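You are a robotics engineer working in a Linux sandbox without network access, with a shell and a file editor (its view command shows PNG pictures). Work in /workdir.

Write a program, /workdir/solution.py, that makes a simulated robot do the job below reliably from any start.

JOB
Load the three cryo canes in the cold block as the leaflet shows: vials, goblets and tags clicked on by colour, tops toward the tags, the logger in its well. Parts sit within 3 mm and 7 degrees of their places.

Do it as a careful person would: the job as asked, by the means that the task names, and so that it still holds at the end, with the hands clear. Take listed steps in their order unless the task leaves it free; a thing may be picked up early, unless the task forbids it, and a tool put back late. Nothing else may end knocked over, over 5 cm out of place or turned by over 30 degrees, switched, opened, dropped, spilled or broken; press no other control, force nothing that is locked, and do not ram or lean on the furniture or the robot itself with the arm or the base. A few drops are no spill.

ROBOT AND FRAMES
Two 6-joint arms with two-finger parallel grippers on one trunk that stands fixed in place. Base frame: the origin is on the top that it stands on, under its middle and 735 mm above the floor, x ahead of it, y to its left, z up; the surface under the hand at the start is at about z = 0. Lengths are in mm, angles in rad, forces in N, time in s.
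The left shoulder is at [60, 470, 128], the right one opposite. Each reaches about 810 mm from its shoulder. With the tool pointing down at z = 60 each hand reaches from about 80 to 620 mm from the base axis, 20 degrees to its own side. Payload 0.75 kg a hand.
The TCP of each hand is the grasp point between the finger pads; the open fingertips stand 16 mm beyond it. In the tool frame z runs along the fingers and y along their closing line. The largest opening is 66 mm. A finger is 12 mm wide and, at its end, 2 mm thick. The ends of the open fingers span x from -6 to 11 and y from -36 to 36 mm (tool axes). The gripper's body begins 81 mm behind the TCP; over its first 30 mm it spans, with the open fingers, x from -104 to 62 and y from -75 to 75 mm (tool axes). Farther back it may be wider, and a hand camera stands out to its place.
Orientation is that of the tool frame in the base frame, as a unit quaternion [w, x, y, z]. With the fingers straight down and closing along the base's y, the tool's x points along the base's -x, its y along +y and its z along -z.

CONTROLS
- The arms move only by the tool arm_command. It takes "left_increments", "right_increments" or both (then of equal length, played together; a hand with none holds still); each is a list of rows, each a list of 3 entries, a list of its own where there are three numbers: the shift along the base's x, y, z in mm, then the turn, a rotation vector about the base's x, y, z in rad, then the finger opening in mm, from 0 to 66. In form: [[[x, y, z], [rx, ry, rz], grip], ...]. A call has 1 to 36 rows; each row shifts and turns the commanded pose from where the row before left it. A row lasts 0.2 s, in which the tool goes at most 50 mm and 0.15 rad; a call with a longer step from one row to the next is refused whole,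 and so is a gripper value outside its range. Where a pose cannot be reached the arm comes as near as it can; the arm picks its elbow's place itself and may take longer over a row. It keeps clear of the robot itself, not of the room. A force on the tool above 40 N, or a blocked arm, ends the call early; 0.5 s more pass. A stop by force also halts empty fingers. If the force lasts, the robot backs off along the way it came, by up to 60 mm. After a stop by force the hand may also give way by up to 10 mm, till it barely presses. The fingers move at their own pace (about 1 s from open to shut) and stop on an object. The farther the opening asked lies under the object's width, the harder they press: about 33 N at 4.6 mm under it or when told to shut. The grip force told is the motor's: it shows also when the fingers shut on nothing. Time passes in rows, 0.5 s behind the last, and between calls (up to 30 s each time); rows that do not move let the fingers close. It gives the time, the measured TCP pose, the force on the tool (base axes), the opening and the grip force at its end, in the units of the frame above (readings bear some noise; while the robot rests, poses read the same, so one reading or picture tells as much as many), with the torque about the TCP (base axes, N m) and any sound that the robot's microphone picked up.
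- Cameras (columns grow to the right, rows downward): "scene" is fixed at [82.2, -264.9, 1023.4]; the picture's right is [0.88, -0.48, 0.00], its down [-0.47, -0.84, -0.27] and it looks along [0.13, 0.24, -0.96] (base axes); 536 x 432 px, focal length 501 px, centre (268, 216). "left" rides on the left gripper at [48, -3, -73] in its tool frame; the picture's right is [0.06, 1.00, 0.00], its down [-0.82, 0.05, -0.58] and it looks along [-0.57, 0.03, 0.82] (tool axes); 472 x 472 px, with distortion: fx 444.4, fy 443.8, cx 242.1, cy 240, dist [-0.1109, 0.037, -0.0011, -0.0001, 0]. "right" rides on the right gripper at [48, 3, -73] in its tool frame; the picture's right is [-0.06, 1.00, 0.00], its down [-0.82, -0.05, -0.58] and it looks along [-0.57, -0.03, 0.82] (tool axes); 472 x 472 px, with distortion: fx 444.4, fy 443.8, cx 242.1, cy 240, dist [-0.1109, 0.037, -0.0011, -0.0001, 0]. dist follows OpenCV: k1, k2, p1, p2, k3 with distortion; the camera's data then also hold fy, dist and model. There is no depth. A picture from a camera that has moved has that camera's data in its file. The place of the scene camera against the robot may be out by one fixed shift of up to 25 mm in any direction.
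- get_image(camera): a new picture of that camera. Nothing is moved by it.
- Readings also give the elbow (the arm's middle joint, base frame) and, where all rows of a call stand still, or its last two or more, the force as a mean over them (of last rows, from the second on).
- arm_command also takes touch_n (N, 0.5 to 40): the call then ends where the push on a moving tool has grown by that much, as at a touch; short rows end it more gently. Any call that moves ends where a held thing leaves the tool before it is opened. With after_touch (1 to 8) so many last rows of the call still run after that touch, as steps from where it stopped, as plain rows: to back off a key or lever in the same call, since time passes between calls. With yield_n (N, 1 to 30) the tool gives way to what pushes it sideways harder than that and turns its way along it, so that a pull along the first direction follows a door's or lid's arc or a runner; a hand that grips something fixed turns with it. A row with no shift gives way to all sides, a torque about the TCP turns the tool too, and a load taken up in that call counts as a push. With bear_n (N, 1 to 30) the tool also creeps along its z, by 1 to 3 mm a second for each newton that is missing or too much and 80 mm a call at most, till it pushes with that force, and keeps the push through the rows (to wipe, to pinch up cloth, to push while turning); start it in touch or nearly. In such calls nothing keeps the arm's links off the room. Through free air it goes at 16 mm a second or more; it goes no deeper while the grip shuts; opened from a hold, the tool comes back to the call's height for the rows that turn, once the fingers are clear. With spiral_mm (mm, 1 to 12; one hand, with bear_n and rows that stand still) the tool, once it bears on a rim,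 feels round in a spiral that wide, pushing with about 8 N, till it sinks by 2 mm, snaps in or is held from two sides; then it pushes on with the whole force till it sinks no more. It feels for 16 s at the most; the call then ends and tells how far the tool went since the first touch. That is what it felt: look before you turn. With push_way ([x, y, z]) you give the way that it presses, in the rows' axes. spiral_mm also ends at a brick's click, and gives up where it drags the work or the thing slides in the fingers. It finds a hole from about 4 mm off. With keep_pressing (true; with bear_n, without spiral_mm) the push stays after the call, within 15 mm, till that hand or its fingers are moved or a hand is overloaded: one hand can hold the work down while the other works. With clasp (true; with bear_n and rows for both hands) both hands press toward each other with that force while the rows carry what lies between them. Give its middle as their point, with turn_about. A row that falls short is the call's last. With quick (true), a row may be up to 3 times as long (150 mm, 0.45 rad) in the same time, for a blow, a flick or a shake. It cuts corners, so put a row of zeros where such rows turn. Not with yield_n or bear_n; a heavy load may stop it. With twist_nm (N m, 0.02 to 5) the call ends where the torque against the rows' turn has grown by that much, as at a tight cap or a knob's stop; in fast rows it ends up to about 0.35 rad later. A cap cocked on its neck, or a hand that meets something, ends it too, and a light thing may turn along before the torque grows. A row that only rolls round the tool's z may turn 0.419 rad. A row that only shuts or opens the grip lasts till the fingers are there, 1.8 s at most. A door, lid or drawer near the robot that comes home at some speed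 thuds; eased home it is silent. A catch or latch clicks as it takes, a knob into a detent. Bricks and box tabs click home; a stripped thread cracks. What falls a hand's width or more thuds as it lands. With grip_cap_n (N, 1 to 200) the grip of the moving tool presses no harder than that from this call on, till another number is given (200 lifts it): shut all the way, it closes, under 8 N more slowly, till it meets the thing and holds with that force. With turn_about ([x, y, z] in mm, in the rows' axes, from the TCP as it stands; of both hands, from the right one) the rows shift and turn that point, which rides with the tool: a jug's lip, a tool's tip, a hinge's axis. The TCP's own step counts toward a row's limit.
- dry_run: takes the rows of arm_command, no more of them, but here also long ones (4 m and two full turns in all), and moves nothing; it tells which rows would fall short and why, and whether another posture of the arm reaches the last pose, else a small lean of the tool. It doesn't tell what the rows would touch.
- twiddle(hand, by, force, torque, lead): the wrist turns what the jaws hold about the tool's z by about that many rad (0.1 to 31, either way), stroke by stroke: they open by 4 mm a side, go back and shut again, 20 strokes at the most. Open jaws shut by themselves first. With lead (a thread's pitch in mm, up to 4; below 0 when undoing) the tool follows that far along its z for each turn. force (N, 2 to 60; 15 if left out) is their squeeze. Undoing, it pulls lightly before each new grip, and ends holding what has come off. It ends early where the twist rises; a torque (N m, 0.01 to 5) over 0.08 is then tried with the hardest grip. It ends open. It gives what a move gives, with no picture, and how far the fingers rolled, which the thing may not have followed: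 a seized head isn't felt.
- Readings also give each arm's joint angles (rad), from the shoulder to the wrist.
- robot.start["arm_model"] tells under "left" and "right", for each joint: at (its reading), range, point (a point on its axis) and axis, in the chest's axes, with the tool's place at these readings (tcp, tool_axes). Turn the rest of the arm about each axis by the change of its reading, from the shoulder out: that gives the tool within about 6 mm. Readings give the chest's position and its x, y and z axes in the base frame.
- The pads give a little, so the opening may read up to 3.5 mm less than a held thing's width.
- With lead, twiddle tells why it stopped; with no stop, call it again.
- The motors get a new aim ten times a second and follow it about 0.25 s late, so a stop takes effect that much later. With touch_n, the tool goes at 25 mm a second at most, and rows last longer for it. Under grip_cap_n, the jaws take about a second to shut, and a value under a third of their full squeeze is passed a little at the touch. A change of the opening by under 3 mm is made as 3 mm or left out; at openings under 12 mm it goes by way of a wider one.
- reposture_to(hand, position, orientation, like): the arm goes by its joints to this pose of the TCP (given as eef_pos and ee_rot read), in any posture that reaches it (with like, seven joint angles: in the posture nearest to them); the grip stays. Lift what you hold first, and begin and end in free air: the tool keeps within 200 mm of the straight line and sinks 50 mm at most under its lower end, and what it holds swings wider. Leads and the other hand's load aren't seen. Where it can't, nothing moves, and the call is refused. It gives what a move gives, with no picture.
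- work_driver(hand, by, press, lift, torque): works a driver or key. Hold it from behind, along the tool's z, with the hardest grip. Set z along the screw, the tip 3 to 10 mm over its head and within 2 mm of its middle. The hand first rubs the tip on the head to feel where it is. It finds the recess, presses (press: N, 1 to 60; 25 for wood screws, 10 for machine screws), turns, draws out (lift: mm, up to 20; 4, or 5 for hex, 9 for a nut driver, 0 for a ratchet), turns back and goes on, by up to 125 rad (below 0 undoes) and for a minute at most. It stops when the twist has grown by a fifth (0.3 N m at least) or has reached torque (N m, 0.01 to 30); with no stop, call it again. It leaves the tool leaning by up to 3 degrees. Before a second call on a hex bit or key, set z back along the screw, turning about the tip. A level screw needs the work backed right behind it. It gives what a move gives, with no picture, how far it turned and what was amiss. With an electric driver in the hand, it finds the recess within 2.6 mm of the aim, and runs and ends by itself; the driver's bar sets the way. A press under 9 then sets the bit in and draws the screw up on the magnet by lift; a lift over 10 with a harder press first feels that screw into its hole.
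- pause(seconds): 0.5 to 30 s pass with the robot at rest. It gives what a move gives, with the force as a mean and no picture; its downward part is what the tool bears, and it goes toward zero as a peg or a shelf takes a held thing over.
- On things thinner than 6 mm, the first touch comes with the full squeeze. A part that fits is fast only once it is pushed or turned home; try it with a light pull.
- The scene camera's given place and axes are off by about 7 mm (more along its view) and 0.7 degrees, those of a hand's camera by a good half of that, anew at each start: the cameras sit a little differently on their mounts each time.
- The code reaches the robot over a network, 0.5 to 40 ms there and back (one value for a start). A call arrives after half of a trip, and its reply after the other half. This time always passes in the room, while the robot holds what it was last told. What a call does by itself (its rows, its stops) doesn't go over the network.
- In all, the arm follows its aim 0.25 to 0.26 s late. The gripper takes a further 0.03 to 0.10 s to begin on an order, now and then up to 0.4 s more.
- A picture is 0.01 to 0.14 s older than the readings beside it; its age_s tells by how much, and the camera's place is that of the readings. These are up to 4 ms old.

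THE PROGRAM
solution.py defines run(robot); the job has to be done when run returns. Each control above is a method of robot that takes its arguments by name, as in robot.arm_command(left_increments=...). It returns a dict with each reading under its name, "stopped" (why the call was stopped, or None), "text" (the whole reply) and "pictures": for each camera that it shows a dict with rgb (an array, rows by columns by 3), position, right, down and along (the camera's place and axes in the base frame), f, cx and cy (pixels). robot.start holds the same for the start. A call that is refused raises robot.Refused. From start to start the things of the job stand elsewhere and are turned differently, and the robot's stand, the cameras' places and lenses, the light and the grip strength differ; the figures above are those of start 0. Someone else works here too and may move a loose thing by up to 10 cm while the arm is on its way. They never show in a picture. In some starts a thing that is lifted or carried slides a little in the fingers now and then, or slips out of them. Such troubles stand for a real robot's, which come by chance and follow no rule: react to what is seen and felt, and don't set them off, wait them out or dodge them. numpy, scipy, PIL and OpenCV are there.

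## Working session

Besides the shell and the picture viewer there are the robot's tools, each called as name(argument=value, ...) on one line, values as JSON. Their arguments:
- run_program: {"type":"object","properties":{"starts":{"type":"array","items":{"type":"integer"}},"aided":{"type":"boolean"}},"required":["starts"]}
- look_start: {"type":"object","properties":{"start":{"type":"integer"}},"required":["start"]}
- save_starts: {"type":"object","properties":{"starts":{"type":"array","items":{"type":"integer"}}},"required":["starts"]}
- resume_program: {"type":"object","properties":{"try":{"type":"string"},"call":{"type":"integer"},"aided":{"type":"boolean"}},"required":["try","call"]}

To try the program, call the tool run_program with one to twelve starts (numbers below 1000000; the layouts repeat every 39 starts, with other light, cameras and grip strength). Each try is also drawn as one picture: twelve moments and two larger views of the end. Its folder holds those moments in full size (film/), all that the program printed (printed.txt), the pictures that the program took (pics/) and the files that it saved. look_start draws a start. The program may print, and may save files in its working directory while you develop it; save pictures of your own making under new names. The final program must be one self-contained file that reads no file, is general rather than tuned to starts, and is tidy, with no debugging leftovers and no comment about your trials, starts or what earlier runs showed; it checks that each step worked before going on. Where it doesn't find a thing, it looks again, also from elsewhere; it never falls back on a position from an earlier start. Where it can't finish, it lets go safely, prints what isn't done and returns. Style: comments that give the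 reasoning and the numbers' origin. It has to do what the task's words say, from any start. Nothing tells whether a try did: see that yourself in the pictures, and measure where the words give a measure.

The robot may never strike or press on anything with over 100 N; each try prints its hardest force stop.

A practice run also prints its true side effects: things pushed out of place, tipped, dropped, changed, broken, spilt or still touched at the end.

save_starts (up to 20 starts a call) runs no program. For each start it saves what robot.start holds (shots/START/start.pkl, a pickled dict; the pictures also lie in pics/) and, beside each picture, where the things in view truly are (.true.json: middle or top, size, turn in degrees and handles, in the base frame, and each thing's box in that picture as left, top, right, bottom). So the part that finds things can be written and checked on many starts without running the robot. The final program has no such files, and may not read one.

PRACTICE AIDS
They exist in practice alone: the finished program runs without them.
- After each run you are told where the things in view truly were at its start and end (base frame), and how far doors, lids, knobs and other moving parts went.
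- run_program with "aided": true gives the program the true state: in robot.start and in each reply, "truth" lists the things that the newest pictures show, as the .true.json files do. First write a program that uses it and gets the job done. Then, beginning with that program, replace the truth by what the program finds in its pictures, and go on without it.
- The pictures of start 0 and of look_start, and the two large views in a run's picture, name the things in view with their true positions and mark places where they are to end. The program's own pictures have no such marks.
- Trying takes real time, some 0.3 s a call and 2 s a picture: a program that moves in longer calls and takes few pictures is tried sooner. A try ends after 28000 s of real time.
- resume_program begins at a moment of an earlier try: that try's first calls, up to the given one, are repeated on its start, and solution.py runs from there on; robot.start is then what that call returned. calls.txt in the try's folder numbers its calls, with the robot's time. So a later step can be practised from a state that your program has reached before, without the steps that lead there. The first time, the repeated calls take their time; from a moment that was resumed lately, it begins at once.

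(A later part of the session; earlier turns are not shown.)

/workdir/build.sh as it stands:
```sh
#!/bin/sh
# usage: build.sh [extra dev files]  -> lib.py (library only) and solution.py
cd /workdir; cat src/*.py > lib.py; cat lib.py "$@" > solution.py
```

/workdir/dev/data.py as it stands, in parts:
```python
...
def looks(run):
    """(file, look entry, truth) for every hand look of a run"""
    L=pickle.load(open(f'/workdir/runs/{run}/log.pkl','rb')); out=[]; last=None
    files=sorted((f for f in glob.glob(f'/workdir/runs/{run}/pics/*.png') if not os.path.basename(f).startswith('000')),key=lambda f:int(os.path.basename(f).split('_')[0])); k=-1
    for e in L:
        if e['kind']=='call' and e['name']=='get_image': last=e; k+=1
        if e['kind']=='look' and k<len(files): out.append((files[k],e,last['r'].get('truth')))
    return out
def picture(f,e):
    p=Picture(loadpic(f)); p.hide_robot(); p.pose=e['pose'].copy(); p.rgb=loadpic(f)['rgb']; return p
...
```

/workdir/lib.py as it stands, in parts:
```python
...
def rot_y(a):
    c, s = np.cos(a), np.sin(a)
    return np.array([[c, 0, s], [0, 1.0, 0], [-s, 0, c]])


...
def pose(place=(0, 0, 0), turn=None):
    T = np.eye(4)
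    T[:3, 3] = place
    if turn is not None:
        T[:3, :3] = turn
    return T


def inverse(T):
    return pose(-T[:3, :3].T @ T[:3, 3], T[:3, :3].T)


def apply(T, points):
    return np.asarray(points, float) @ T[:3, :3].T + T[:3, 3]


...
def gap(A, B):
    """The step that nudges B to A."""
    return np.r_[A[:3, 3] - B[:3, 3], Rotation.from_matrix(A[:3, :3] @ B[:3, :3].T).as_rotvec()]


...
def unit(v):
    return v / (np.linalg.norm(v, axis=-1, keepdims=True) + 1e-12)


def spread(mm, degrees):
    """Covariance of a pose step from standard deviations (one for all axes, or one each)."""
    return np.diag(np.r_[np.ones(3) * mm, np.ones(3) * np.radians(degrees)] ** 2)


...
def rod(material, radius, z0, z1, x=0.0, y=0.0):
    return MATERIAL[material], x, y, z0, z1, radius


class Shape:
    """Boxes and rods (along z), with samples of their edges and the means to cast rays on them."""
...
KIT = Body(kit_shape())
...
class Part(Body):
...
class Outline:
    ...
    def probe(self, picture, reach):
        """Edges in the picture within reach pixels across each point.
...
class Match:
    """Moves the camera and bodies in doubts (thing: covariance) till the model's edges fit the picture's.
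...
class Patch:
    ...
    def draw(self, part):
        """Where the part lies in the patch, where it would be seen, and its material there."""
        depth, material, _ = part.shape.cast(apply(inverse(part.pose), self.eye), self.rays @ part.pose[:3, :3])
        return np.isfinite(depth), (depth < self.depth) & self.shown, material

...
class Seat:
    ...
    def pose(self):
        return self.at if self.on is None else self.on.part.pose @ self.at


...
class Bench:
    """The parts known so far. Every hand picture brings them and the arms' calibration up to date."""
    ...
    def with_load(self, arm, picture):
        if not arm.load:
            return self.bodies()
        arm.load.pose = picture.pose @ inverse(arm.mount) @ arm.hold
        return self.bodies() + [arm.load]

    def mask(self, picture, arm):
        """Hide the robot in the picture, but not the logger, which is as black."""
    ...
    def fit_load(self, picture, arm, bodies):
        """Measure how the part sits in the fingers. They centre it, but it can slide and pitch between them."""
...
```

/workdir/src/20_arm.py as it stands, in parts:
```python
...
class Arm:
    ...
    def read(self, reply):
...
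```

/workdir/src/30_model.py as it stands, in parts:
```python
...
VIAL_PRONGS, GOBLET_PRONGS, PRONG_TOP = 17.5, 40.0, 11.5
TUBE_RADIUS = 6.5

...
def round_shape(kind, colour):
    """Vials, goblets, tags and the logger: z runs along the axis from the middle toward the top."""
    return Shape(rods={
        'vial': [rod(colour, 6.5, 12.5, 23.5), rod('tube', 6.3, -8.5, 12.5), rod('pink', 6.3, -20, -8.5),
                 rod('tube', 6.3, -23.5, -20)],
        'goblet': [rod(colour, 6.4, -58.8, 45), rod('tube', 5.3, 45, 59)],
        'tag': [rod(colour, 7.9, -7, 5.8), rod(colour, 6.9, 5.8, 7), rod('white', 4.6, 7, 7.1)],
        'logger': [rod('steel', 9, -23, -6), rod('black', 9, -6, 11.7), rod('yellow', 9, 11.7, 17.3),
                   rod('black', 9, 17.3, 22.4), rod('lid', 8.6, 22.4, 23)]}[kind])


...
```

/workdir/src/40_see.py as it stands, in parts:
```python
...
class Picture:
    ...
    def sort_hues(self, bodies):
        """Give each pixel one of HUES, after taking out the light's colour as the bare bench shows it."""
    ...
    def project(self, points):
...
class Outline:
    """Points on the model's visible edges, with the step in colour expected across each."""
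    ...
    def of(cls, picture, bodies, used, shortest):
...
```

```bash
cd /workdir && cat src/50_find.py dev/data.py dev/t13.py
```

```text
# ---------------------------------------------------------------- finding the parts

WORK_AREA = np.array([[20, -620], [640, 620]])  # the mat and as far round it as a part may get
COARSEST = 1.0  # mm per pixel at which a part can still be told


def ground(points, bodies):
    """Height of what lies under each point."""
    eye = np.r_[points[:, :2].mean(0), 1e5]
    rays = unit(np.c_[points[:, :2], np.zeros(len(points))] - eye)
    return eye[2] + cast(eye, rays, bodies)[0] * rays[:, 2]


def resting(part, bodies):
    """The part's pose when it is let down on the bodies where it is."""
    middle, (low, high) = part.pose[:3, 3], part.shape.bounds[:, part.long_axis]
    if part.stands:
        disc = middle + 0.6 * part.radius * np.array([[1, 0, 0], [-1, 0, 0], [0, 1, 0], [0, -1, 0], [0, 0, 0]])
        return pose(np.r_[middle[:2], np.median(ground(disc, bodies)) + high],
                    rot_x(0 if part.pose[2, 2] > 0 else np.pi))
    along, aside = np.linspace(low + 2, high - 2, 2 * int(high / 2.5)), np.array([-0.3, 0, 0.3]) * part.radius
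    points = np.stack(np.broadcast_arrays(along[:, None], aside, 0), -1) @ rot_z(part.heading()).T + middle
    belly = 0 if part.kind == 'cane' else np.sqrt(part.radius ** 2 - aside ** 2)
    heights = (ground(points.reshape(-1, 3), bodies).reshape(-1, 3) + belly).max(1)
    # It lies on the two points, one each side of its middle, that hold the middle highest.
    back, front = along < 0, along >= 0
    slopes = (heights[front] - heights[back, None]) / (along[front] - along[back, None])
    middles = heights[front] - slopes * along[front]
    best = np.unravel_index((middles - 1e-3 * np.abs(slopes)).argmax(), middles.shape)
    return part.laid(np.r_[middle[:2], middles[best]], part.heading(), np.clip(slopes[best], -0.35, 0.35))


class Patch:
    """The hues seen round a place, against those that the other bodies would show there."""

    def __init__(self, picture, others, middle, radius):
        self.picture, self.eye = picture, picture.pose[:3, 3]
        self.step = max(1.0, radius / 45)
        offsets = np.arange(-radius, radius, self.step)
        flat = np.stack(np.meshgrid(offsets, offsets), -1).reshape(-1, 2)
        across = unit(np.cross(middle - self.eye, picture.pose[:3, 0]))
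        points = middle + flat @ [across, unit(np.cross(across, middle - self.eye))]
        self.pixels, self.rays = picture.project(points), unit(points - self.eye)
        self.shown = picture.shows(self.pixels) & (self.rays @ picture.pose[:3, 2] > 0.6)
        self.seen = picture.at(picture.hues, self.pixels)
        self.depth, material, _, _ = cast(self.eye, self.rays, others)
        self.without = AGREE[material, self.seen]

    def draw(self, part):
        """Where the part lies in the patch, where it would be seen, and its material there."""
        depth, material, _ = part.shape.cast(apply(inverse(part.pose), self.eye), self.rays @ part.pose[:3, :3])
        return np.isfinite(depth), (depth < self.depth) & self.shown, material

    def centre_on(self, part, hue, pixel):
        """Shift the part, level, till what it shows of that hue has its middle at the pixel."""
        _, seen, material = self.draw(part)
        seen &= HUE_OF[material] == hue
        if seen.any():
            aim, now = self.picture.on_level([pixel, self.pixels[seen].mean(0)], part.pose[2, 3])
            part.pose[:3, 3] += aim - now

    def weigh(self, part):
        """The mm2 that the part explains, how well its worst hue agrees, and how much of it is in view."""
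        covered, seen, material = self.draw(part)
        agree, hues = AGREE[material, self.seen], HUE_OF[material]
        shares = [agree[seen & (hues == hue)].mean() for hue in HUES[:-1] if np.sum(seen & (hues == hue)) > 15]
        if not shares:
            return 0.0, 0.0, 0.0
        coloured = covered & (hues != GREY)
        return (agree - self.without)[seen].sum() * self.step ** 2, min(shares), seen[coloured].mean()


def weigh(picture, bodies, part):
    reach = np.abs(part.shape.bounds).max() + 6
    return Patch(picture, [b for b in bodies if b is not part], part.pose[:3, 3], reach).weigh(part)


def fit(picture, bodies, part, mm=2.5, degrees=5.0):
    """Fit a part that is at rest to the picture's edges; returns the share of its edges found."""
    others = [b for b in bodies if b is not part]
    for share in (1.0, 0.5):
        part.pose = resting(part, others)
        yaw = degrees * share * 25 / max(25, np.abs(part.shape.bounds).max())
        doubt = spread((mm * share, mm * share, 0.8), (yaw / 3, yaw / 3, yaw))
        match = Match(picture, others + [part], [part], {part: doubt})
    if not part.stands:
        part.pose = part.laid(part.pose[:3, 3], part.heading(), np.arcsin(part.pose[2, part.long_axis]))
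    if part.kind == 'goblet':
        turn_to_straws(picture, part)
    part.grain = picture.grain(part.pose[:3, 3])
    return match.score


def straws_show(picture, at):
    """How much the place where a goblet's straws would be is streaked, and brighter than its flanks."""
    axis, toward = at[:3, 2], unit(picture.pose[:3, 3] - apply(at, [0, 0, 52]))
    aside = unit(np.cross(axis, toward))
    line = apply(at, [[0, 0, z] for z in (49, 50.5, 52, 53.5, 55)]) + 4 * np.cross(aside, axis)
    pixels = picture.project(line[:, None] + np.arange(-7.5, 7.6, 0.5)[:, None] * aside)
    if not picture.shows(pixels).all():
        return None
    levels = np.median(np.log(picture.sample(pixels).min(2) + 8), axis=0)
    streaks = np.median(np.abs(levels[:-6] + levels[6:] - 2 * levels[3:-3]))
    return streaks, levels[8:-8].mean() - max(levels[:3].mean(), levels[-3:].mean())


def turn_to_straws(picture, goblet):
    """A goblet's green tube looks the same from both ends, so see at which one the straws are."""
    turned = goblet.pose @ pose((0, 0, -13.8), rot_y(np.pi) @ rot_z(np.pi))
    here, there = (straws_show(picture, at) for at in (goblet.pose, turned))
    weight = picture.grain(turned[:3, 3]) ** -2
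    goblet.straws += weight * sum(sign * np.clip(seen[0] + 0.2 * seen[1] - 0.06, -0.06, 0.15)
                                  for sign, seen in ((1, here), (-1, there)) if seen is not None)
    if goblet.straws < 0:
        goblet.pose, goblet.straws = turned, -goblet.straws


def stray_blobs(picture, bodies, coarsest):
    """Patches of colour that no known body accounts for: hue, pixels and the height under them."""
    step = 1 if picture.grain(np.r_[picture.pose[:2, 3], 0]) > 0.6 else 2
    pixels, eye = picture.grid(step), picture.pose[:3, 3]
    hues = np.where(picture.shows(pixels), picture.at(picture.hues, pixels), GREY)
    asked = hues < PINK
    if not asked.any():
        return []
    rays = picture.rays(pixels[asked])
    depth, material, _, _ = cast(eye, rays, bodies)
    points, expected, grain = np.zeros((*hues.shape, 3)), np.full(hues.shape, GREY), np.zeros(hues.shape)
    points[asked], expected[asked] = eye + rays * depth[:, None], HUE_OF[material]
    grain[asked] = depth / picture.focal[0]
    inside = ((points[..., :2] > WORK_AREA[0]) & (points[..., :2] < WORK_AREA[1])).all(2) & (grain < coarsest)
    inside[asked] &= material != MATERIAL['paper']
    blobs = []
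    for hue in HUES[:PINK]:
        known = cv2.dilate(((hues == hue) & (expected == hue)).astype(np.uint8), np.ones((7, 7), np.uint8))
        count, labels = cv2.connectedComponents(((hues == hue) & inside & (known == 0)).astype(np.uint8))
        areas = np.bincount(labels.ravel(), (step * grain.ravel()) ** 2)
        blobs += [(areas[k], hue, pixels[labels == k], np.median(points[labels == k, 2]))
                  for k in range(1, count) if (15 if hue == YELLOW else 45) < areas[k] < 7000]
    return [blob[1:] for blob in sorted(blobs, key=lambda blob: -blob[0])]


def guesses(picture, bodies, hue, pixels, floor):
    """Parts at rest that might make this blob, each with the pixel to centre it on, if any."""
    points, colour = picture.on_level(pixels, floor + 7), list(HUE)[hue]
    middle = points.mean(0)
    long = np.r_[np.linalg.eigh(np.cov(points[:, :2].T))[1][:, 1], 0]
    ends = np.percentile((points - middle) @ long, [0.5, 99.5])
    # Each option is a kind, a turn, and a point of its axis that lies at a given pixel.
    options = []
    if np.ptp(ends) > 40:
        # Only one end of a long thing may be in view, so each end is tried.
        for way, (kind, reach) in itertools.product((1, -1), (('goblet', (-60, 46)), ('cane', (-145, 145)))):
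            options += [(kind, np.arctan2(*way * long[1::-1]), at, picture.project(middle + end * long))
                        for at, end in zip(reach[::way], ends)]
    if np.ptp(ends) < 70:
        # Two caps that touch make one long blob, so its ends are tried as well as its middle.
        spots = [middle + (end - 6 * np.sign(end)) * long for end in ends if np.ptp(ends) > 26 and hue != YELLOW]
        for pixel in [pixels.mean(0)] + [picture.project(spot) for spot in spots]:
            for kind, at, step in (('vial', 18, 12), ('tag', 0, 20), ('logger', 14, 15)):
                options += [(kind, heading, at, pixel) for heading in np.radians(np.arange(0, 360, step))]
            options += [('tag', rot_x(0), 0, pixel), ('tag', rot_x(np.pi), 0, pixel), ('logger', rot_x(0), 14, pixel)]
    for kind, turn, at, pixel in options:
        if (kind, colour) not in STOCK or kind == 'cane' and any(b.shape is PART_SHAPES[kind, colour] for b in bodies):
            continue
        part = Part(kind, colour, np.eye(4))
        part.pose = part.laid((0, 0, floor + 7), turn) if np.isscalar(turn) else pose((0, 0, floor + 7), turn)
        for settled in (False, True):
            if settled:
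                part.pose = resting(part, bodies)
            anchor = part.pose[:3, 3] + at * part.pose[:3, part.long_axis]
            part.pose[:3, 3] += picture.on_level(pixel, anchor[2])[0] - anchor
        yield part, None if kind in ('goblet', 'cane') else pixel


def find_parts(picture, bodies, coarsest):
    """The parts that the picture shows and that are not yet among the bodies."""
    found = []
    for hue, pixels, floor in stray_blobs(picture, bodies, coarsest):
        known, patches, stances = bodies + found, {}, {}
        middle = picture.on_level(pixels, floor + 12).mean(0)
        for part, pixel in guesses(picture, known, hue, pixels, floor):
            reach = {'cane': 260, 'goblet': 110, 'tag': 24}.get(part.kind, 48)
            if reach not in patches:
                patches[reach] = Patch(picture, known, middle, reach)
            if pixel is not None:
                patches[reach].centre_on(part, hue, pixel)
            stance = part.kind, round(part.pose[2, 2]), part.kind == 'cane' and part.heading() > 0
            stances.setdefault(stance, []).append((patches[reach].weigh(part)[0], part))
        ranked = sorted((max(tries, key=lambda t: t[0]) for tries in stances.values()), key=lambda t: -t[0])
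        # A small blob that is cut off by the fingers or the border could be part of anything.
        cut = not picture.shows(pixels[:, None] + [[4, 0], [-4, 0], [0, 4], [0, -4]]).all()
        verdicts = []
        for gain, part in ranked[:4]:
            if gain > max(25, 0.5 * ranked[0][0]):
                edges = fit(picture, known, part, 3.0, 8.0)
                gain, agree, in_view = weigh(picture, known, part)
                sure = (in_view > {'cane': 0.4, 'goblet': 0.45}.get(part.kind, 0.7) and gain > 40 and agree > 0.5
                        and edges > 0.3 and not (cut and part.kind == 'tag'))
                # Blur widens every blob, which favours the fatter guess; the unusual must do better.
                unusual = part.kind == 'cane' or part.kind in ('tag', 'logger') and part.pose[2, 2] < 0.7
                verdicts.append((gain * (1 + edges) * (0.8 if unusual else 1), sure, part))
        if verdicts:
            _, sure, part = max(verdicts, key=lambda verdict: verdict[0])
            found += [part] * bool(sure)
    return found
import sys, glob, pickle, os; sys.path.insert(0,'/workdir')
from util import loadpic, mont
from lib import *
np.set_printoptions(precision=2,suppress=True,linewidth=200)
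def looks(run):
    """(file, look entry, truth) for every hand look of a run"""
    L=pickle.load(open(f'/workdir/runs/{run}/log.pkl','rb')); out=[]; last=None
    files=sorted((f for f in glob.glob(f'/workdir/runs/{run}/pics/*.png') if not os.path.basename(f).startswith('000')),key=lambda f:int(os.path.basename(f).split('_')[0])); k=-1
    for e in L:
        if e['kind']=='call' and e['name']=='get_image': last=e; k+=1
        if e['kind']=='look' and k<len(files): out.append((files[k],e,last['r'].get('truth')))
    return out
def picture(f,e):
    p=Picture(loadpic(f)); p.hide_robot(); p.pose=e['pose'].copy(); p.rgb=loadpic(f)['rgb']; return p
def rect(p,centre,yaw,half,s,z):
    a=np.arange(-half[0],half[0],1/s); b=np.arange(half[1],-half[1],-1/s)
    X=np.stack(np.broadcast_arrays(a[None],b[:,None],0),-1)@rot_z(yaw).T+[centre[0],centre[1],z]
    uv=p.project(X).astype(np.float32); im=cv2.remap(p.rgb,uv[...,0],uv[...,1],cv2.INTER_CUBIC)
    for t in range(-int(half[0])//5*5,int(half[0]),5):
        u=int((t+half[0])*s); cv2.line(im,(u,0),(u,10 if t%10==0 else 5),(255,255,0),1)
        if t%10==0: cv2.putText(im,str(t),(u-10,22),0,.35,(255,255,0),1)
    return im

RUNS=['009_start1','009_start12']+['010_start%d'%i for i in (0,2,3,5,8,11,14,16,21,23,27,34)]
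def shift_of(run):
    for f,e,t in looks(run):
        for x in t or []:
            if x['name']=='red cane': return x['centre'][1]+225
def true_part(x,dy):
    c=np.array(x['centre'])-[0,dy,0]; w=x['name'].split(); kind=w[-1]; yaw=np.radians(x['yaw'])
    colour={'logger':'yellow','goblet':'green'}.get(kind,w[0])
    if (kind,colour) not in STOCK: return None
    if kind=='cane': return Part(kind,colour,pose(c-[0,0,6],rot_z(yaw+np.pi)))
    if kind in('tag','logger'): return Part(kind,colour,pose(c))
    return Part(kind,colour,pose(c+[0,0,.4],rot_z(yaw+np.pi)@rot_y(np.pi/2)))
from data import *
import time
def all_truth(run):
    dy=shift_of(run); T=[]
    for f,e,t in looks(run):
        for q in (true_part(x,dy) for x in t):
            if q and not any(o.kind==q.kind and np.linalg.norm(o.pose[:3,3]-q.pose[:3,3])<4 for o in T): T.append(q)
    return T
def scene_of(run):
    dy=shift_of(run); f=f'/workdir/runs/{run}/pics/003_scene.png'; p=Picture(loadpic(f)); p.rgb=loadpic(f)['rgb']; p.hide_robot(); p.pose=pose((0,-dy,0))@p.pose
    B=[KIT,LEAFLET]+racked_canes(); m=Match(p,B,[KIT]+B[2:],{p:spread(12,.7)}); return p,m.score
def report(p,found,T,lim):
    out=[]; used=set()
    for q in found:
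        c=[(np.linalg.norm((o.pose-q.pose)[:2,3]),i) for i,o in enumerate(T) if (o.kind,o.colour)==(q.kind,q.colour)]
        d,i=min(c) if c else (999,-1)
        if d>15 and q.kind=='tag' and q.stands and q.pose[2,2]>0 and 340<q.pose[0,3]<475 and 40<q.pose[1,3]<200: E.append(('tag?',0,0,0,0)); continue
        if d>15: out.append(f'FALSE {q} {q.pose[:3,3].round()} st{q.stands}'); continue
        used.add(i); o=T[i]; a=0 if o.stands else (np.degrees(q.heading()-o.heading())+90)%180-90
        E.append((q.kind,d,abs(a),abs(q.pose[2,3]-o.pose[2,3]),(q.pose[:3,3]-o.pose[:3,3])@q.pose[:3,2]))
        if d>4 or abs(a)>7 or q.stands!=o.stands or abs(q.pose[2,3]-o.pose[2,3])>3 or (q.stands and q.pose[2,2]<0): out.append(f'off {q} {o.pose[:3,3].round()} d{d:.1f} a{a:.0f} z{q.pose[2,3]:.0f} up{q.pose[2,2]:.0f}')
    for i,o in enumerate(T):
        if i not in used and o.kind!='cane' and p.grain(o.pose[:3,3])<lim*.95 and weigh(p,[KIT,LEAFLET]+T,o)[2]>.85: out.append(f'MISS {o} {o.pose[:3,3].round()} {np.round(weigh(p,[KIT,LEAFLET]+T,o),2)}')
    return out
E=[]
def draw(p,found,s=2):
    im=cv2.resize(p.rgb,None,fx=s,fy=s,interpolation=cv2.INTER_CUBIC)
    for q in found:
        o=Outline.of(p,[KIT,q],[q],0)
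        if o:
            for v in (p.project(o.points)+.5)*s: cv2.circle(im,(int(v[0]),int(v[1])),0,(255,0,255),-1)
    return im
COL=np.array([(255,0,0),(0,0,255),(0,200,0),(255,255,0),(255,150,200),(0,0,0),(150,150,150)],np.uint8)
if __name__=='__main__':
  for run in RUNS[int(sys.argv[2]):int(sys.argv[3])]:
    T=all_truth(run); B=[KIT,LEAFLET]+racked_canes()
    if sys.argv[1]=='scene':
        p,sc=scene_of(run); t=time.time(); p.sort_hues(B); F=find_parts(p,B,3); print(run,len(T),round(sc,2),len(F),round(time.time()-t,1),report(p,F,T,3))
    else:
        for k,(f,e,_) in enumerate(looks(run)):
            if e['score']<.6: continue
            p=picture(f,e); t=time.time(); p.sort_hues(B); F=find_parts(p,B,1.0); r=report(p,F,T,1.0)
            if r: print(run[9:],k,*r)
  for k in ('vial','goblet','tag','logger'):
    a=np.array([e[1:] for e in E if e[0]==k])
    if len(a): print(k,len(a),np.percentile(a,[50,95],axis=0).ravel())
```

```bash
cd /workdir/dev && export OMP_NUM_THREADS=1 && cat > t17.py <<'E'
from data import *
run=sys.argv[1]; dy=int(sys.argv[2]) if len(sys.argv)>2 else 0
for k,(f,e,t) in enumerate(looks(run)):
    if e['load'] and e['load'][0]!='cane':
        hand=e['pose']@inverse(e['mount']); kind=e['load'][0]
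        c=[(np.linalg.norm(np.array(x['centre'])-[0,dy,0]-hand[:3,3]),i) for i,x in enumerate(t or []) if x['name'].split()[-1]==kind]
        if not c: continue
        x=t[min(c)[1]]; c=np.array(x['centre'])-[0,dy,0]
        print(k,kind,'true hold',apply(inverse(hand),c).round(1),'est',apply(inverse(hand),e['load'][2][:3,3]).round(1),hand[2,3].round(1),x['foot_top_z'])
E
python t17.py 011_start1; python - <<'E'
from data import *
L=looks('011_start1')
ims=[]
for k in (21,22,24,28,33,38,43,48):
    f,e,t=L[k]; p=picture(f,e)
    F=[Part(*e['load'])] if e['load'] else []
    from t13 import draw
    im=draw(p,F,3); ims.append(im[130:1000,400:1050])
cv2.imwrite('../v/a.png',cv2.resize(np.vstack([np.hstack(ims[:4]),np.hstack(ims[4:])]),None,fx=.7,fy=.7,interpolation=cv2.INTER_AREA)[...,::-1])
E
```

```text
22 vial true hold [-1.  -0.1 -5.5] est [-1.   0.  -3.6] 67.5 [66.0, 80.0]
23 vial true hold [-0.9 -0.1 -4.9] est [-0.9 -0.1 -3.8] 45.1 [43.0, 57.0]
24 vial true hold [-1.1 -0.1 -5.8] est [-0.5 -0.1 -4.4] 44.2 [43.0, 56.0]
25 vial true hold [-1.3  0.3 -5.8] est [ 0.   0.  -5.3] 33.2 [32.0, 46.0]
26 vial true hold [-1.2 -0.2 -5.6] est [-0.   0.  -5.2] 32.4 [31.0, 45.0]
27 vial true hold [-1.3 -0.3 -5.6] est [ 0.1  0.  -5.4] 32.4 [31.0, 45.0]
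28 vial true hold [-1.1 -0.4 -5.7] est [ 0.1  0.  -5.5] 32.3 [31.0, 44.0]
32 vial true hold [-0.8  0.5 -5. ] est [-0.4 -0.  -3.6] 67.0 [64.0, 80.0]
33 vial true hold [-0.8 -0.3 -4.8] est [-0.6 -0.  -3.1] 46.2 [43.0, 59.0]
34 vial true hold [-0.4 -0.2 -5. ] est [-0.6 -0.1 -3.2] 45.0 [43.0, 58.0]
35 vial true hold [-0.6 -0.5 -4.9] est [-0.6  0.  -3.1] 34.2 [32.0, 47.0]
36 vial true hold [ 0.1 -0.3 -5.3] est [-0.8  0.1 -2.9] 32.7 [30.0, 45.0]
37 vial true hold [ 0.1 -0.4 -5.3] est [-0.9  0.1 -2.7] 32.7 [30.0, 45.0]
38 vial true hold [ 0.1 -0.4 -5.3] est [-1.1  0.1 -2.4] 32.7 [30.0, 45.0]
42 goblet true hold [ 2.5  0.  -4.9] est [-0.1 -0.1 -2.9] 66.4 [64.0, 77.0]
43 goblet true hold [ 1.6  0.5 -4.6] est [ 0.1 -0.2 -2.3] 45.6 [43.0, 57.0]
44 goblet true hold [ 2.3  0.3 -4.8] est [ 0.   0.  -2.4] 47.5 [45.0, 59.0]
45 goblet true hold [ 1.7  0.1 -5.3] est [-0.  -0.1 -2.4] 36.0 [33.0, 48.0]
46 goblet true hold [ 1.8  0.5 -5.2] est [-0.1 -0.1 -2.4] 33.0 [31.0, 45.0]
47 goblet true hold [ 1.7  0.5 -5.2] est [-0.1 -0.1 -2.4] 33.0 [31.0, 45.0]
48 goblet true hold [ 1.5  0.3 -5.5] est [-0.2 -0.1 -2.5] 32.7 [31.0, 45.0]
```

View /workdir/v/a.png

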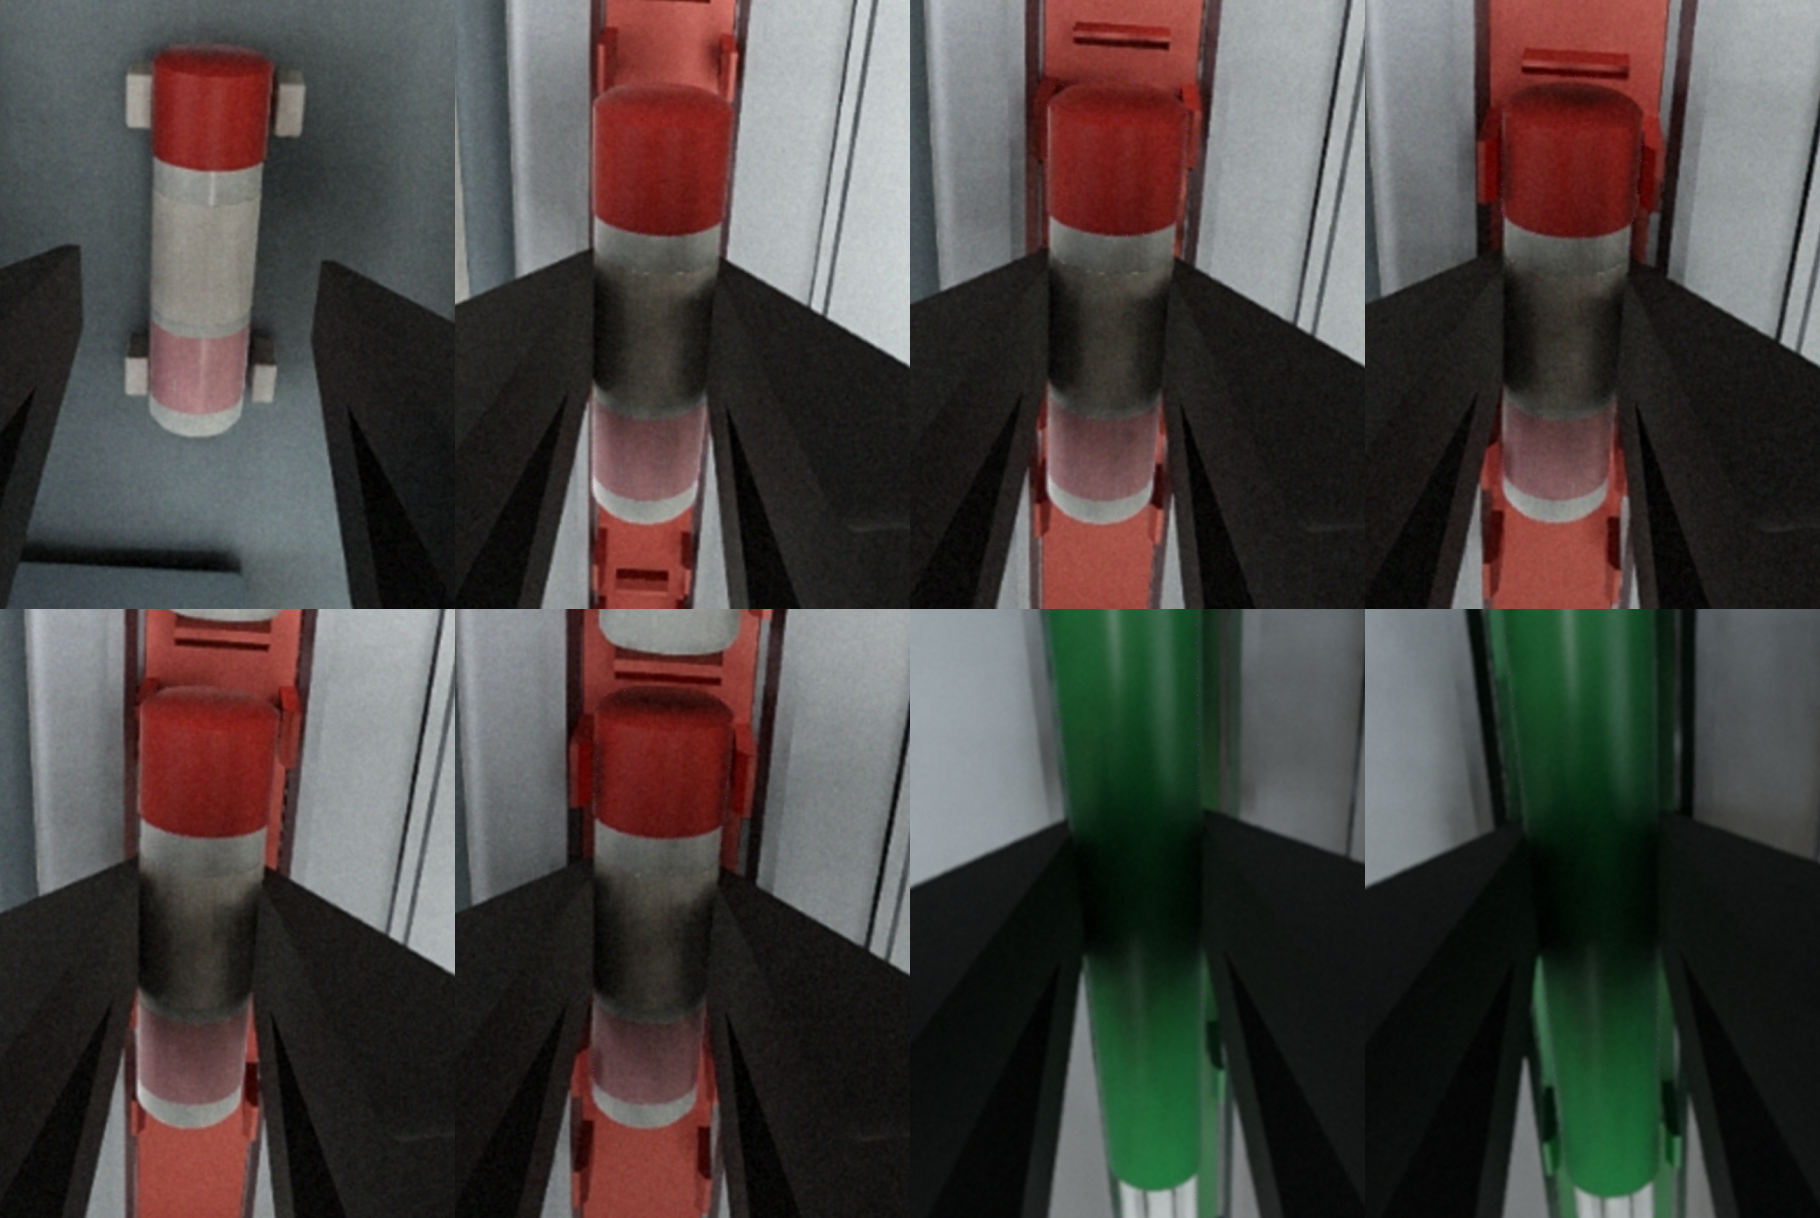

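```bash
cd /workdir && export OMP_NUM_THREADS=1 && python - <<'E'
import pickle,numpy as np
np.set_printoptions(precision=1,suppress=True,linewidth=200)
L=pickle.load(open('runs/011_start1/log.pkl','rb'))
c={e['n']:e for e in L if e['kind']=='call'}
for n in list(range(72,79))+list(range(101,108))+list(range(132,139))+list(range(16,23)):
    r=c[n]['r']; s='left' if 60<n<130 else 'right'
    if 'clock' in r: print(n,r.get('clock'),r.get(s+'_contact_force'),r.get(s+'_eef_pos'),r.get(s+'_opening'), len(c[n]['args'][s+'_increments']))
for e in L:
    if e['kind']=='look' and e['n'] in (73,102,133): print([(p[0],p[2][:3,3]) for p in e['parts'] if np.linalg.norm(p[2][:2,3]-e['pose'][:2,3])<70])
E
```

```text
72 108.7 [0.1, -0.9, 3.4] [318.2, 240.8, 41.6] 26.0 5
74 109.9 [0.7, -0.7, 3.8] [317.8, 241.1, 35.0] 26.0 2
75 111.1 [0.6, -0.9, 3.0] [318.1, 240.9, 25.4] 26.0 3
76 112.5 [0.7, -0.1, 3.6] [318.3, 241.3, 24.6] 11.3 1
77 113.8 [1.3, 0.0, -6.7] [318.4, 240.7, 39.1] 11.3 4
78 115.3 [0.6, -1.0, -6.1] [318.4, 240.6, 82.0] 11.3 5
101 144.7 [-0.4, -1.1, 4.3] [184.8, 283.6, 40.8] 26.0 5
103 145.8 [0.3, -0.4, 4.2] [184.8, 283.3, 34.2] 26.0 2
104 147.0 [-0.1, -0.2, 4.7] [184.6, 283.6, 25.2] 26.0 3
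105 147.9 [0.9, -1.6, 6.4] [184.7, 283.8, 24.4] 11.3 1
106 149.2 [-0.2, -1.7, -6.7] [185.3, 283.3, 38.8] 11.3 4
107 150.8 [0.4, -0.3, -5.5] [187.2, 283.0, 81.9] 11.3 5
132 193.1 [1.2, 0.3, 3.9] [401.5, -315.1, 42.5] 25.4 5
134 194.3 [1.3, 1.1, 3.1] [402.3, -315.4, 35.3] 25.4 2
135 195.4 [0.9, 0.6, 3.2] [402.8, -314.9, 26.0] 25.4 3
136 196.5 [1.7, 0.2, 4.7] [402.5, -315.1, 25.5] 11.3 1
137 197.9 [1.2, 0.6, -5.8] [402.6, -314.7, 39.7] 11.3 4
138 199.4 [1.1, 1.3, -5.7] [402.7, -314.5, 83.0] 11.3 5
16 36.5 [1.5, 1.4, 3.3] [340.8, -227.0, 51.9] 30.0 4
18 37.8 [1.7, 0.5, 3.7] [340.8, -227.1, 45.1] 30.0 2
19 38.9 [0.6, 0.3, 4.2] [340.9, -227.0, 35.5] 30.0 3
20 40.2 [0.9, 0.5, 4.3] [340.9, -226.9, 35.1] 15.8 1
21 41.6 [1.3, 0.6, -6.4] [341.2, -226.1, 49.2] 15.8 4
22 42.9 [0.2, 0.6, -5.4] [341.4, -225.7, 83.6] 15.8 4
[('vial', array([271.6, 235.3,  14.1])), ('vial', array([313.6, 235. ,  13.7])), ('vial', array([355.6, 234.9,  14.1]))]
[('vial', array([175.8, 268. ,  14. ]))]
[('cane', array([ 325. , -264.6,   16.4])), ('goblet', array([ 398.3, -314.7,   13.7]))]
```

```bash
cd /workdir && export OMP_NUM_THREADS=1 && python - <<'E'
import pickle,numpy as np
np.set_printoptions(precision=2,suppress=True,linewidth=200)
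L=pickle.load(open('runs/011_start1/log.pkl','rb'))
c={e['n']:e for e in L if e['kind']=='call'}
for n in (149,151,153,155,157,158,159,160):
    r=c[n]['r']; s='right'
    print(n,r['stopped'],r.get(s+'_eef_pos'),r.get(s+'_joint angles'),np.array([a[0] for a in c[n]['args'][s+'_increments']]).sum(0), [l for l in r['text'].split('\n') if ':' not in l or len(l)>90])
print(np.array([a[0]+a[1] for a in c[158]['args']['right_increments']]))
E
```

```text
149 None [280.8, 84.0, 45.6] [1.199, 0.951, 0.0, 0.649, -0.023, 1.452, -0.41] [  0.12   2.08 -25.73] []
151 None [280.5, 82.2, 42.8] [1.199, 0.949, 0.0, 0.661, -0.024, 1.45, -0.408] [ -1.85  -5.51 -10.15] []
153 None [280.6, 82.1, 42.8] [1.197, 0.958, 0.0, 0.644, -0.023, 1.464, -0.41] [-1.81 -2.32 -8.52] []
155 None [280.5, 82.0, 42.5] [1.197, 0.953, 0.0, 0.654, -0.021, 1.457, -0.408] [-1.72 -1.25 -9.14] []
157 None [280.0, 81.9, 43.7] [1.197, 0.955, 0.0, 0.649, -0.019, 1.463, -0.407] [0 0 0] []
158 None [278.2, 80.5, 43.7] [1.199, 0.979, 0.0, 0.6, -0.017, 1.511, -0.407] [ 2.65  6.8  27.43] []
159 None [278.4, 80.5, 73.0] [1.199, 1.002, 0.0, 0.459, -0.021, 1.635, -0.401] [-0.21 -0.55 30.12] []
160 None [278.5, 80.4, 72.4] [1.199, 1.002, 0.0, 0.463, -0.021, 1.632, -0.401] [0 0 0] []
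[[ 2.45  6.31 11.59  0.03 -0.01 -0.  ]
 [ 0.13  0.31  5.47  0.   -0.   -0.  ]
 [ 0.03  0.07  4.98  0.    0.   -0.  ]
 [ 0.05  0.11  5.39  0.   -0.   -0.  ]]
```

```bash
cd /workdir/dev && export OMP_NUM_THREADS=1 && cat >> data.py <<'E'
def overlay(p,parts,centre,half,s=4,bodies=None):
    """zoomed crop round a pixel with the parts' visible edges"""
    x0,y0=int(centre[0]-half[0]),int(centre[1]-half[1])
    M=np.array([[s,0,-x0*s+(s-1)/2],[0,s,-y0*s+(s-1)/2]],float)
    im=cv2.warpAffine(p.rgb,M,(2*half[0]*s,2*half[1]*s),flags=cv2.INTER_CUBIC)
    im=(255*(im/255.)**.7).astype(np.uint8)
    for q in parts:
        o=Outline.of(p,(bodies or [KIT])+[q] if q not in (bodies or []) else bodies,[q],0)
        if o:
            for v in p.project(o.points)@M[:,:2].T+M[:,2]: cv2.circle(im,(int(round(v[0])),int(round(v[1]))),1,(255,255,0),-1)
    return im
def save(ims,name='a',cols=None):
    cols=cols or len(ims); h=max(i.shape[0] for i in ims); w=max(i.shape[1] for i in ims)
    ims=[np.pad(i,((0,h-i.shape[0]),(0,w-i.shape[1]),(0,0))) for i in ims]; ims+=[0*ims[0]]*(-len(ims)%cols)
    cv2.imwrite(f'/workdir/v/{name}.png',np.vstack([np.hstack(ims[k:k+cols]) for k in range(0,len(ims),cols)])[...,::-1])
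E
python - <<'E'
from data import *
L=looks('011_start1')
ims=[]
for k,h in ((22,(-1.1,0,-5.6)),(33,(-.4,0,-5.1)),(43,(1.9,0,-5))):
    f,e,t=L[k]; p=picture(f,e); p.hidden[:]=False
    q=Part(*e['load']); hand=e['pose']@inverse(e['mount']); q.pose[:3,3]=apply(hand,h)
    if k<40: q.pose[:3,:3]=hand[:3,:3]@rot_y(np.pi/2)
    ims.append(overlay(p,[q],(240,215 if k<40 else 260),(50,130),3))
save(ims)
E
```

```text
(no output)
```

View /workdir/v/a.png

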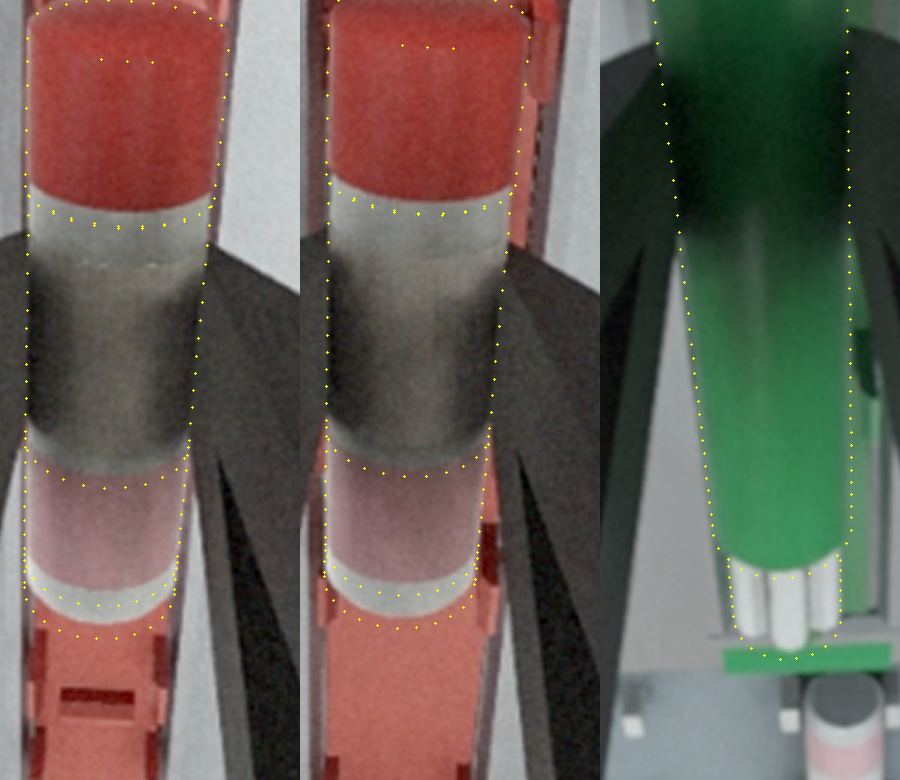

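```bash
cd /workdir/dev && export OMP_NUM_THREADS=1 && cat > t18.py <<'E'
from data import *
import lib
from scipy.optimize import least_squares
L=looks('011_start1')
def vial(d): 
    rc,rt,top,cb,pt,pb,foot=d
    return Shape(rods=[rod('red',rc,cb,top),rod('tube',rt,pt,cb),rod('pink',rt,pb,pt),rod('tube',rt,foot,pb)])
cases=[]
for k in (20,21,30,31,29,39):
    f,e,t=L[k]; p=picture(f,e); hand=e['pose']@inverse(e['mount'])
    x=min(e['parts'],key=lambda x:np.linalg.norm(x[2][:2,3]-hand[:2,3])+99*(x[0]!='vial')); q=Part(*x[:3]); q.pose[2,3]=14.25 if q.pose[2,3]<25 else 37.75
    cases.append((k,p,q,[KIT]+[Part(*y[:3]) for y in e['parts'] if y[0]=='cane'],0.05))
for k,h in ((22,(-1.1,0,-5.3)),(23,(-1.1,0,-5.3)),(24,(-1.1,0,-5.3)),(32,(-.4,0,-4.8)),(33,(-.4,0,-4.8)),(34,(-.4,0,-4.8))):
    f,e,t=L[k]; p=picture(f,e); q=Part(*e['load']); hand=e['pose']@inverse(e['mount']); q.pose[:3,3]=apply(hand,h); q.pose[:3,:3]=hand[:3,:3]@rot_y(np.pi/2)
    cases.append((k,p,q,[KIT]+[Part(*y[:3]) for y in e['parts'] if y[0]=='cane'],0.05))
d=np.array([6.3,6.15,23.5,12.5,-8.5,-20,-23.5])
for it in range(4):
    acc={}
    for k,p,q,B,sz in cases:
        q.shape=vial(d); m=Match(p,B+[q],[q],{q:spread((1,1,sz),(.3,.3,1))})
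        E=m.edges; sl,off,st=E.probe(p,3); j=(st*np.exp(-.5*(off/1.5)**2)).argmax(1); o=off[np.arange(len(j)),j]; ok=st[np.arange(len(j)),j]>.3
        loc=apply(inverse(q.pose),E.points); side=np.abs(E.tangents@q.pose[:3,2])>.9
        rad=unit(loc*[1,1,0])@q.pose[:3,:3].T
        for i in np.flatnonzero(ok):
            if side[i]: acc.setdefault((0 if loc[i,2]>d[3] else 1),[]).append(o[i]/(sl[i]@rad[i]))
            else:
                s=sl[i]@q.pose[:3,2]
                if abs(s)>.5*np.linalg.norm(sl[i]): acc.setdefault(2+np.abs(d[2:]-loc[i,2]).argmin(),[]).append(o[i]/s)
    for i in acc: d[i]+=np.median(acc[i])
    print(d,[len(acc.get(i,[])) for i in range(7)])
for k,p,q,B,sz in cases:
    q.shape=vial(d); s=q.pose.copy(); m=Match(p,B+[q],[q],{q:spread((2,2,3),(1,1,1))}); print(k,gap(q.pose,s)[:3],round(m.score,2),end=' | ')
E
python t18.py
```

```text
[  6.39   6.27  23.5   12.47  -8.63 -19.75 -23.23] [162, 410, 103, 225, 162, 192, 96]
[  6.39   6.29  23.57  12.46  -8.62 -19.74 -23.22] [162, 378, 96, 236, 184, 206, 98]
[  6.38   6.3   23.63  12.45  -8.63 -19.74 -23.22] [163, 378, 90, 235, 184, 206, 98]
[  6.39   6.3   23.68  12.45  -8.63 -19.74 -23.23] [164, 378, 84, 234, 184, 206, 98]
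20 [-0.   -0.16 -0.44] 0.91 | 21 [-0.  -0.1 -0.2] 0.92 | 30 [ 0.02  0.06 -0.16] 0.91 | 31 [ 0.  0. -0.] 0.91 | 29 [-0.    0.12  0.24] 0.91 | 39 [-0.   -0.03 -0.09] 0.93 | 22 [-0.    0.06  0.07] 0.88 | 23 [-0.    0.15  0.22] 0.88 | 24 [-0.01  0.04  0.06] 0.89 | 32 [-0.01  0.14  0.21] 0.92 | 33 [0.   0.06 0.09] 0.88 | 34 [-0.   -0.02 -0.02] 0.86 | 
```

```bash
cd /workdir && python - <<'E'
import re
s=open('src/30_model.py').read()
s=s.replace("""'vial': [rod(colour, 6.5, 12.5, 23.5), rod('tube', 6.3, -8.5, 12.5), rod('pink', 6.3, -20, -8.5),
                 rod('tube', 6.3, -23.5, -20)],""","""'vial': [rod(colour, 6.4, 12.5, 23.5), rod('tube', 6.3, -8.6, 12.5), rod('pink', 6.3, -19.7, -8.6),
                 rod('tube', 6.3, -23.3, -19.7)],""").replace("rod(colour, 6.4, -58.8, 45)","rod(colour, 6.3, -58.8, 45)").replace("TUBE_RADIUS = 6.5","TUBE_RADIUS = 6.3")
open('src/30_model.py','w').write(s)
E
./build.sh dev/x1.py dev/wrap.py; cd dev; export OMP_NUM_THREADS=1 && cat > t19.py <<'E'
from data import *
import types
run=sys.argv[1]; L=looks(run); dy=int(sys.argv[2])
ims=[]
for k in map(int,sys.argv[3:]):
    f,e,t=L[k]; p=picture(f,e); hand=e['pose']@inverse(e['mount']); q=Part(*e['load'])
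    x=min((x for x in t if x['name'].split()[-1]==q.kind),key=lambda x:np.linalg.norm(np.array(x['centre'])-[0,dy,0]-q.pose[:3,3]))
    true=apply(inverse(hand),np.array(x['centre'])-[0,dy,0])
    b=Bench(None,None); b.parts=[Part(*y[:3]) for y in e['parts']]
    out=[]
    for d in ((0,0,0),(0,0,3),(3,0,0),(-2,0,-2)):
        arm=types.SimpleNamespace(mount=e['mount'],opening=e['opening'],load=q,hold=inverse(hand)@e['load'][2]); arm.hold[:3,3]=true+d
        b.mask(p,arm); B=b.with_load(arm,p); p.sort_hues(B); b.fit_load(p,arm,B)
        out.append(str((arm.hold[:3,3]-true)[::2].round(1))+' %.2f'%p.load_score)
    print(k,q,*out)
    p.rgb=p.rgb.copy(); p.rgb[p.hidden]=p.rgb[p.hidden]//2+np.uint8([0,0,60]); ims.append(overlay(p,[q],(240,215),(60,150),2))
save(ims)
E
python t19.py 011_start1 0 22 24 33 38 43 48
```

```text
22 red vial [0.9 0.3] 0.90 [0.1 1.4] 0.93 [0.9 0.2] 0.89 [0.9 0.2] 0.89
24 red vial [1.3 0.1] 0.90 [0.1 1.8] 0.85 [ 1.3 -0. ] 0.90 [ 1.3 -0. ] 0.90
33 red vial [0.5 0.8] 0.92 [0.2 1.4] 0.90 [ 1.3 -0.3] 0.90 [ 1.3 -0.3] 0.90
38 red vial [0.3 0.3] 0.87 [-1.1  2.4] 0.89 [ 1.  -0.8] 0.79 [ 1.2 -1.1] 0.81
43 green goblet [-0.  0.] 0.90 [-1.3  1.6] 0.92 [ 1.1 -0.9] 0.78 [ 0.6 -1.3] 0.74
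48 green goblet [0.  0.2] 0.77 [-1.1  2.2] 0.78 [ 1.2 -0.5] 0.74 [ 0.2 -0.7] 0.77
```

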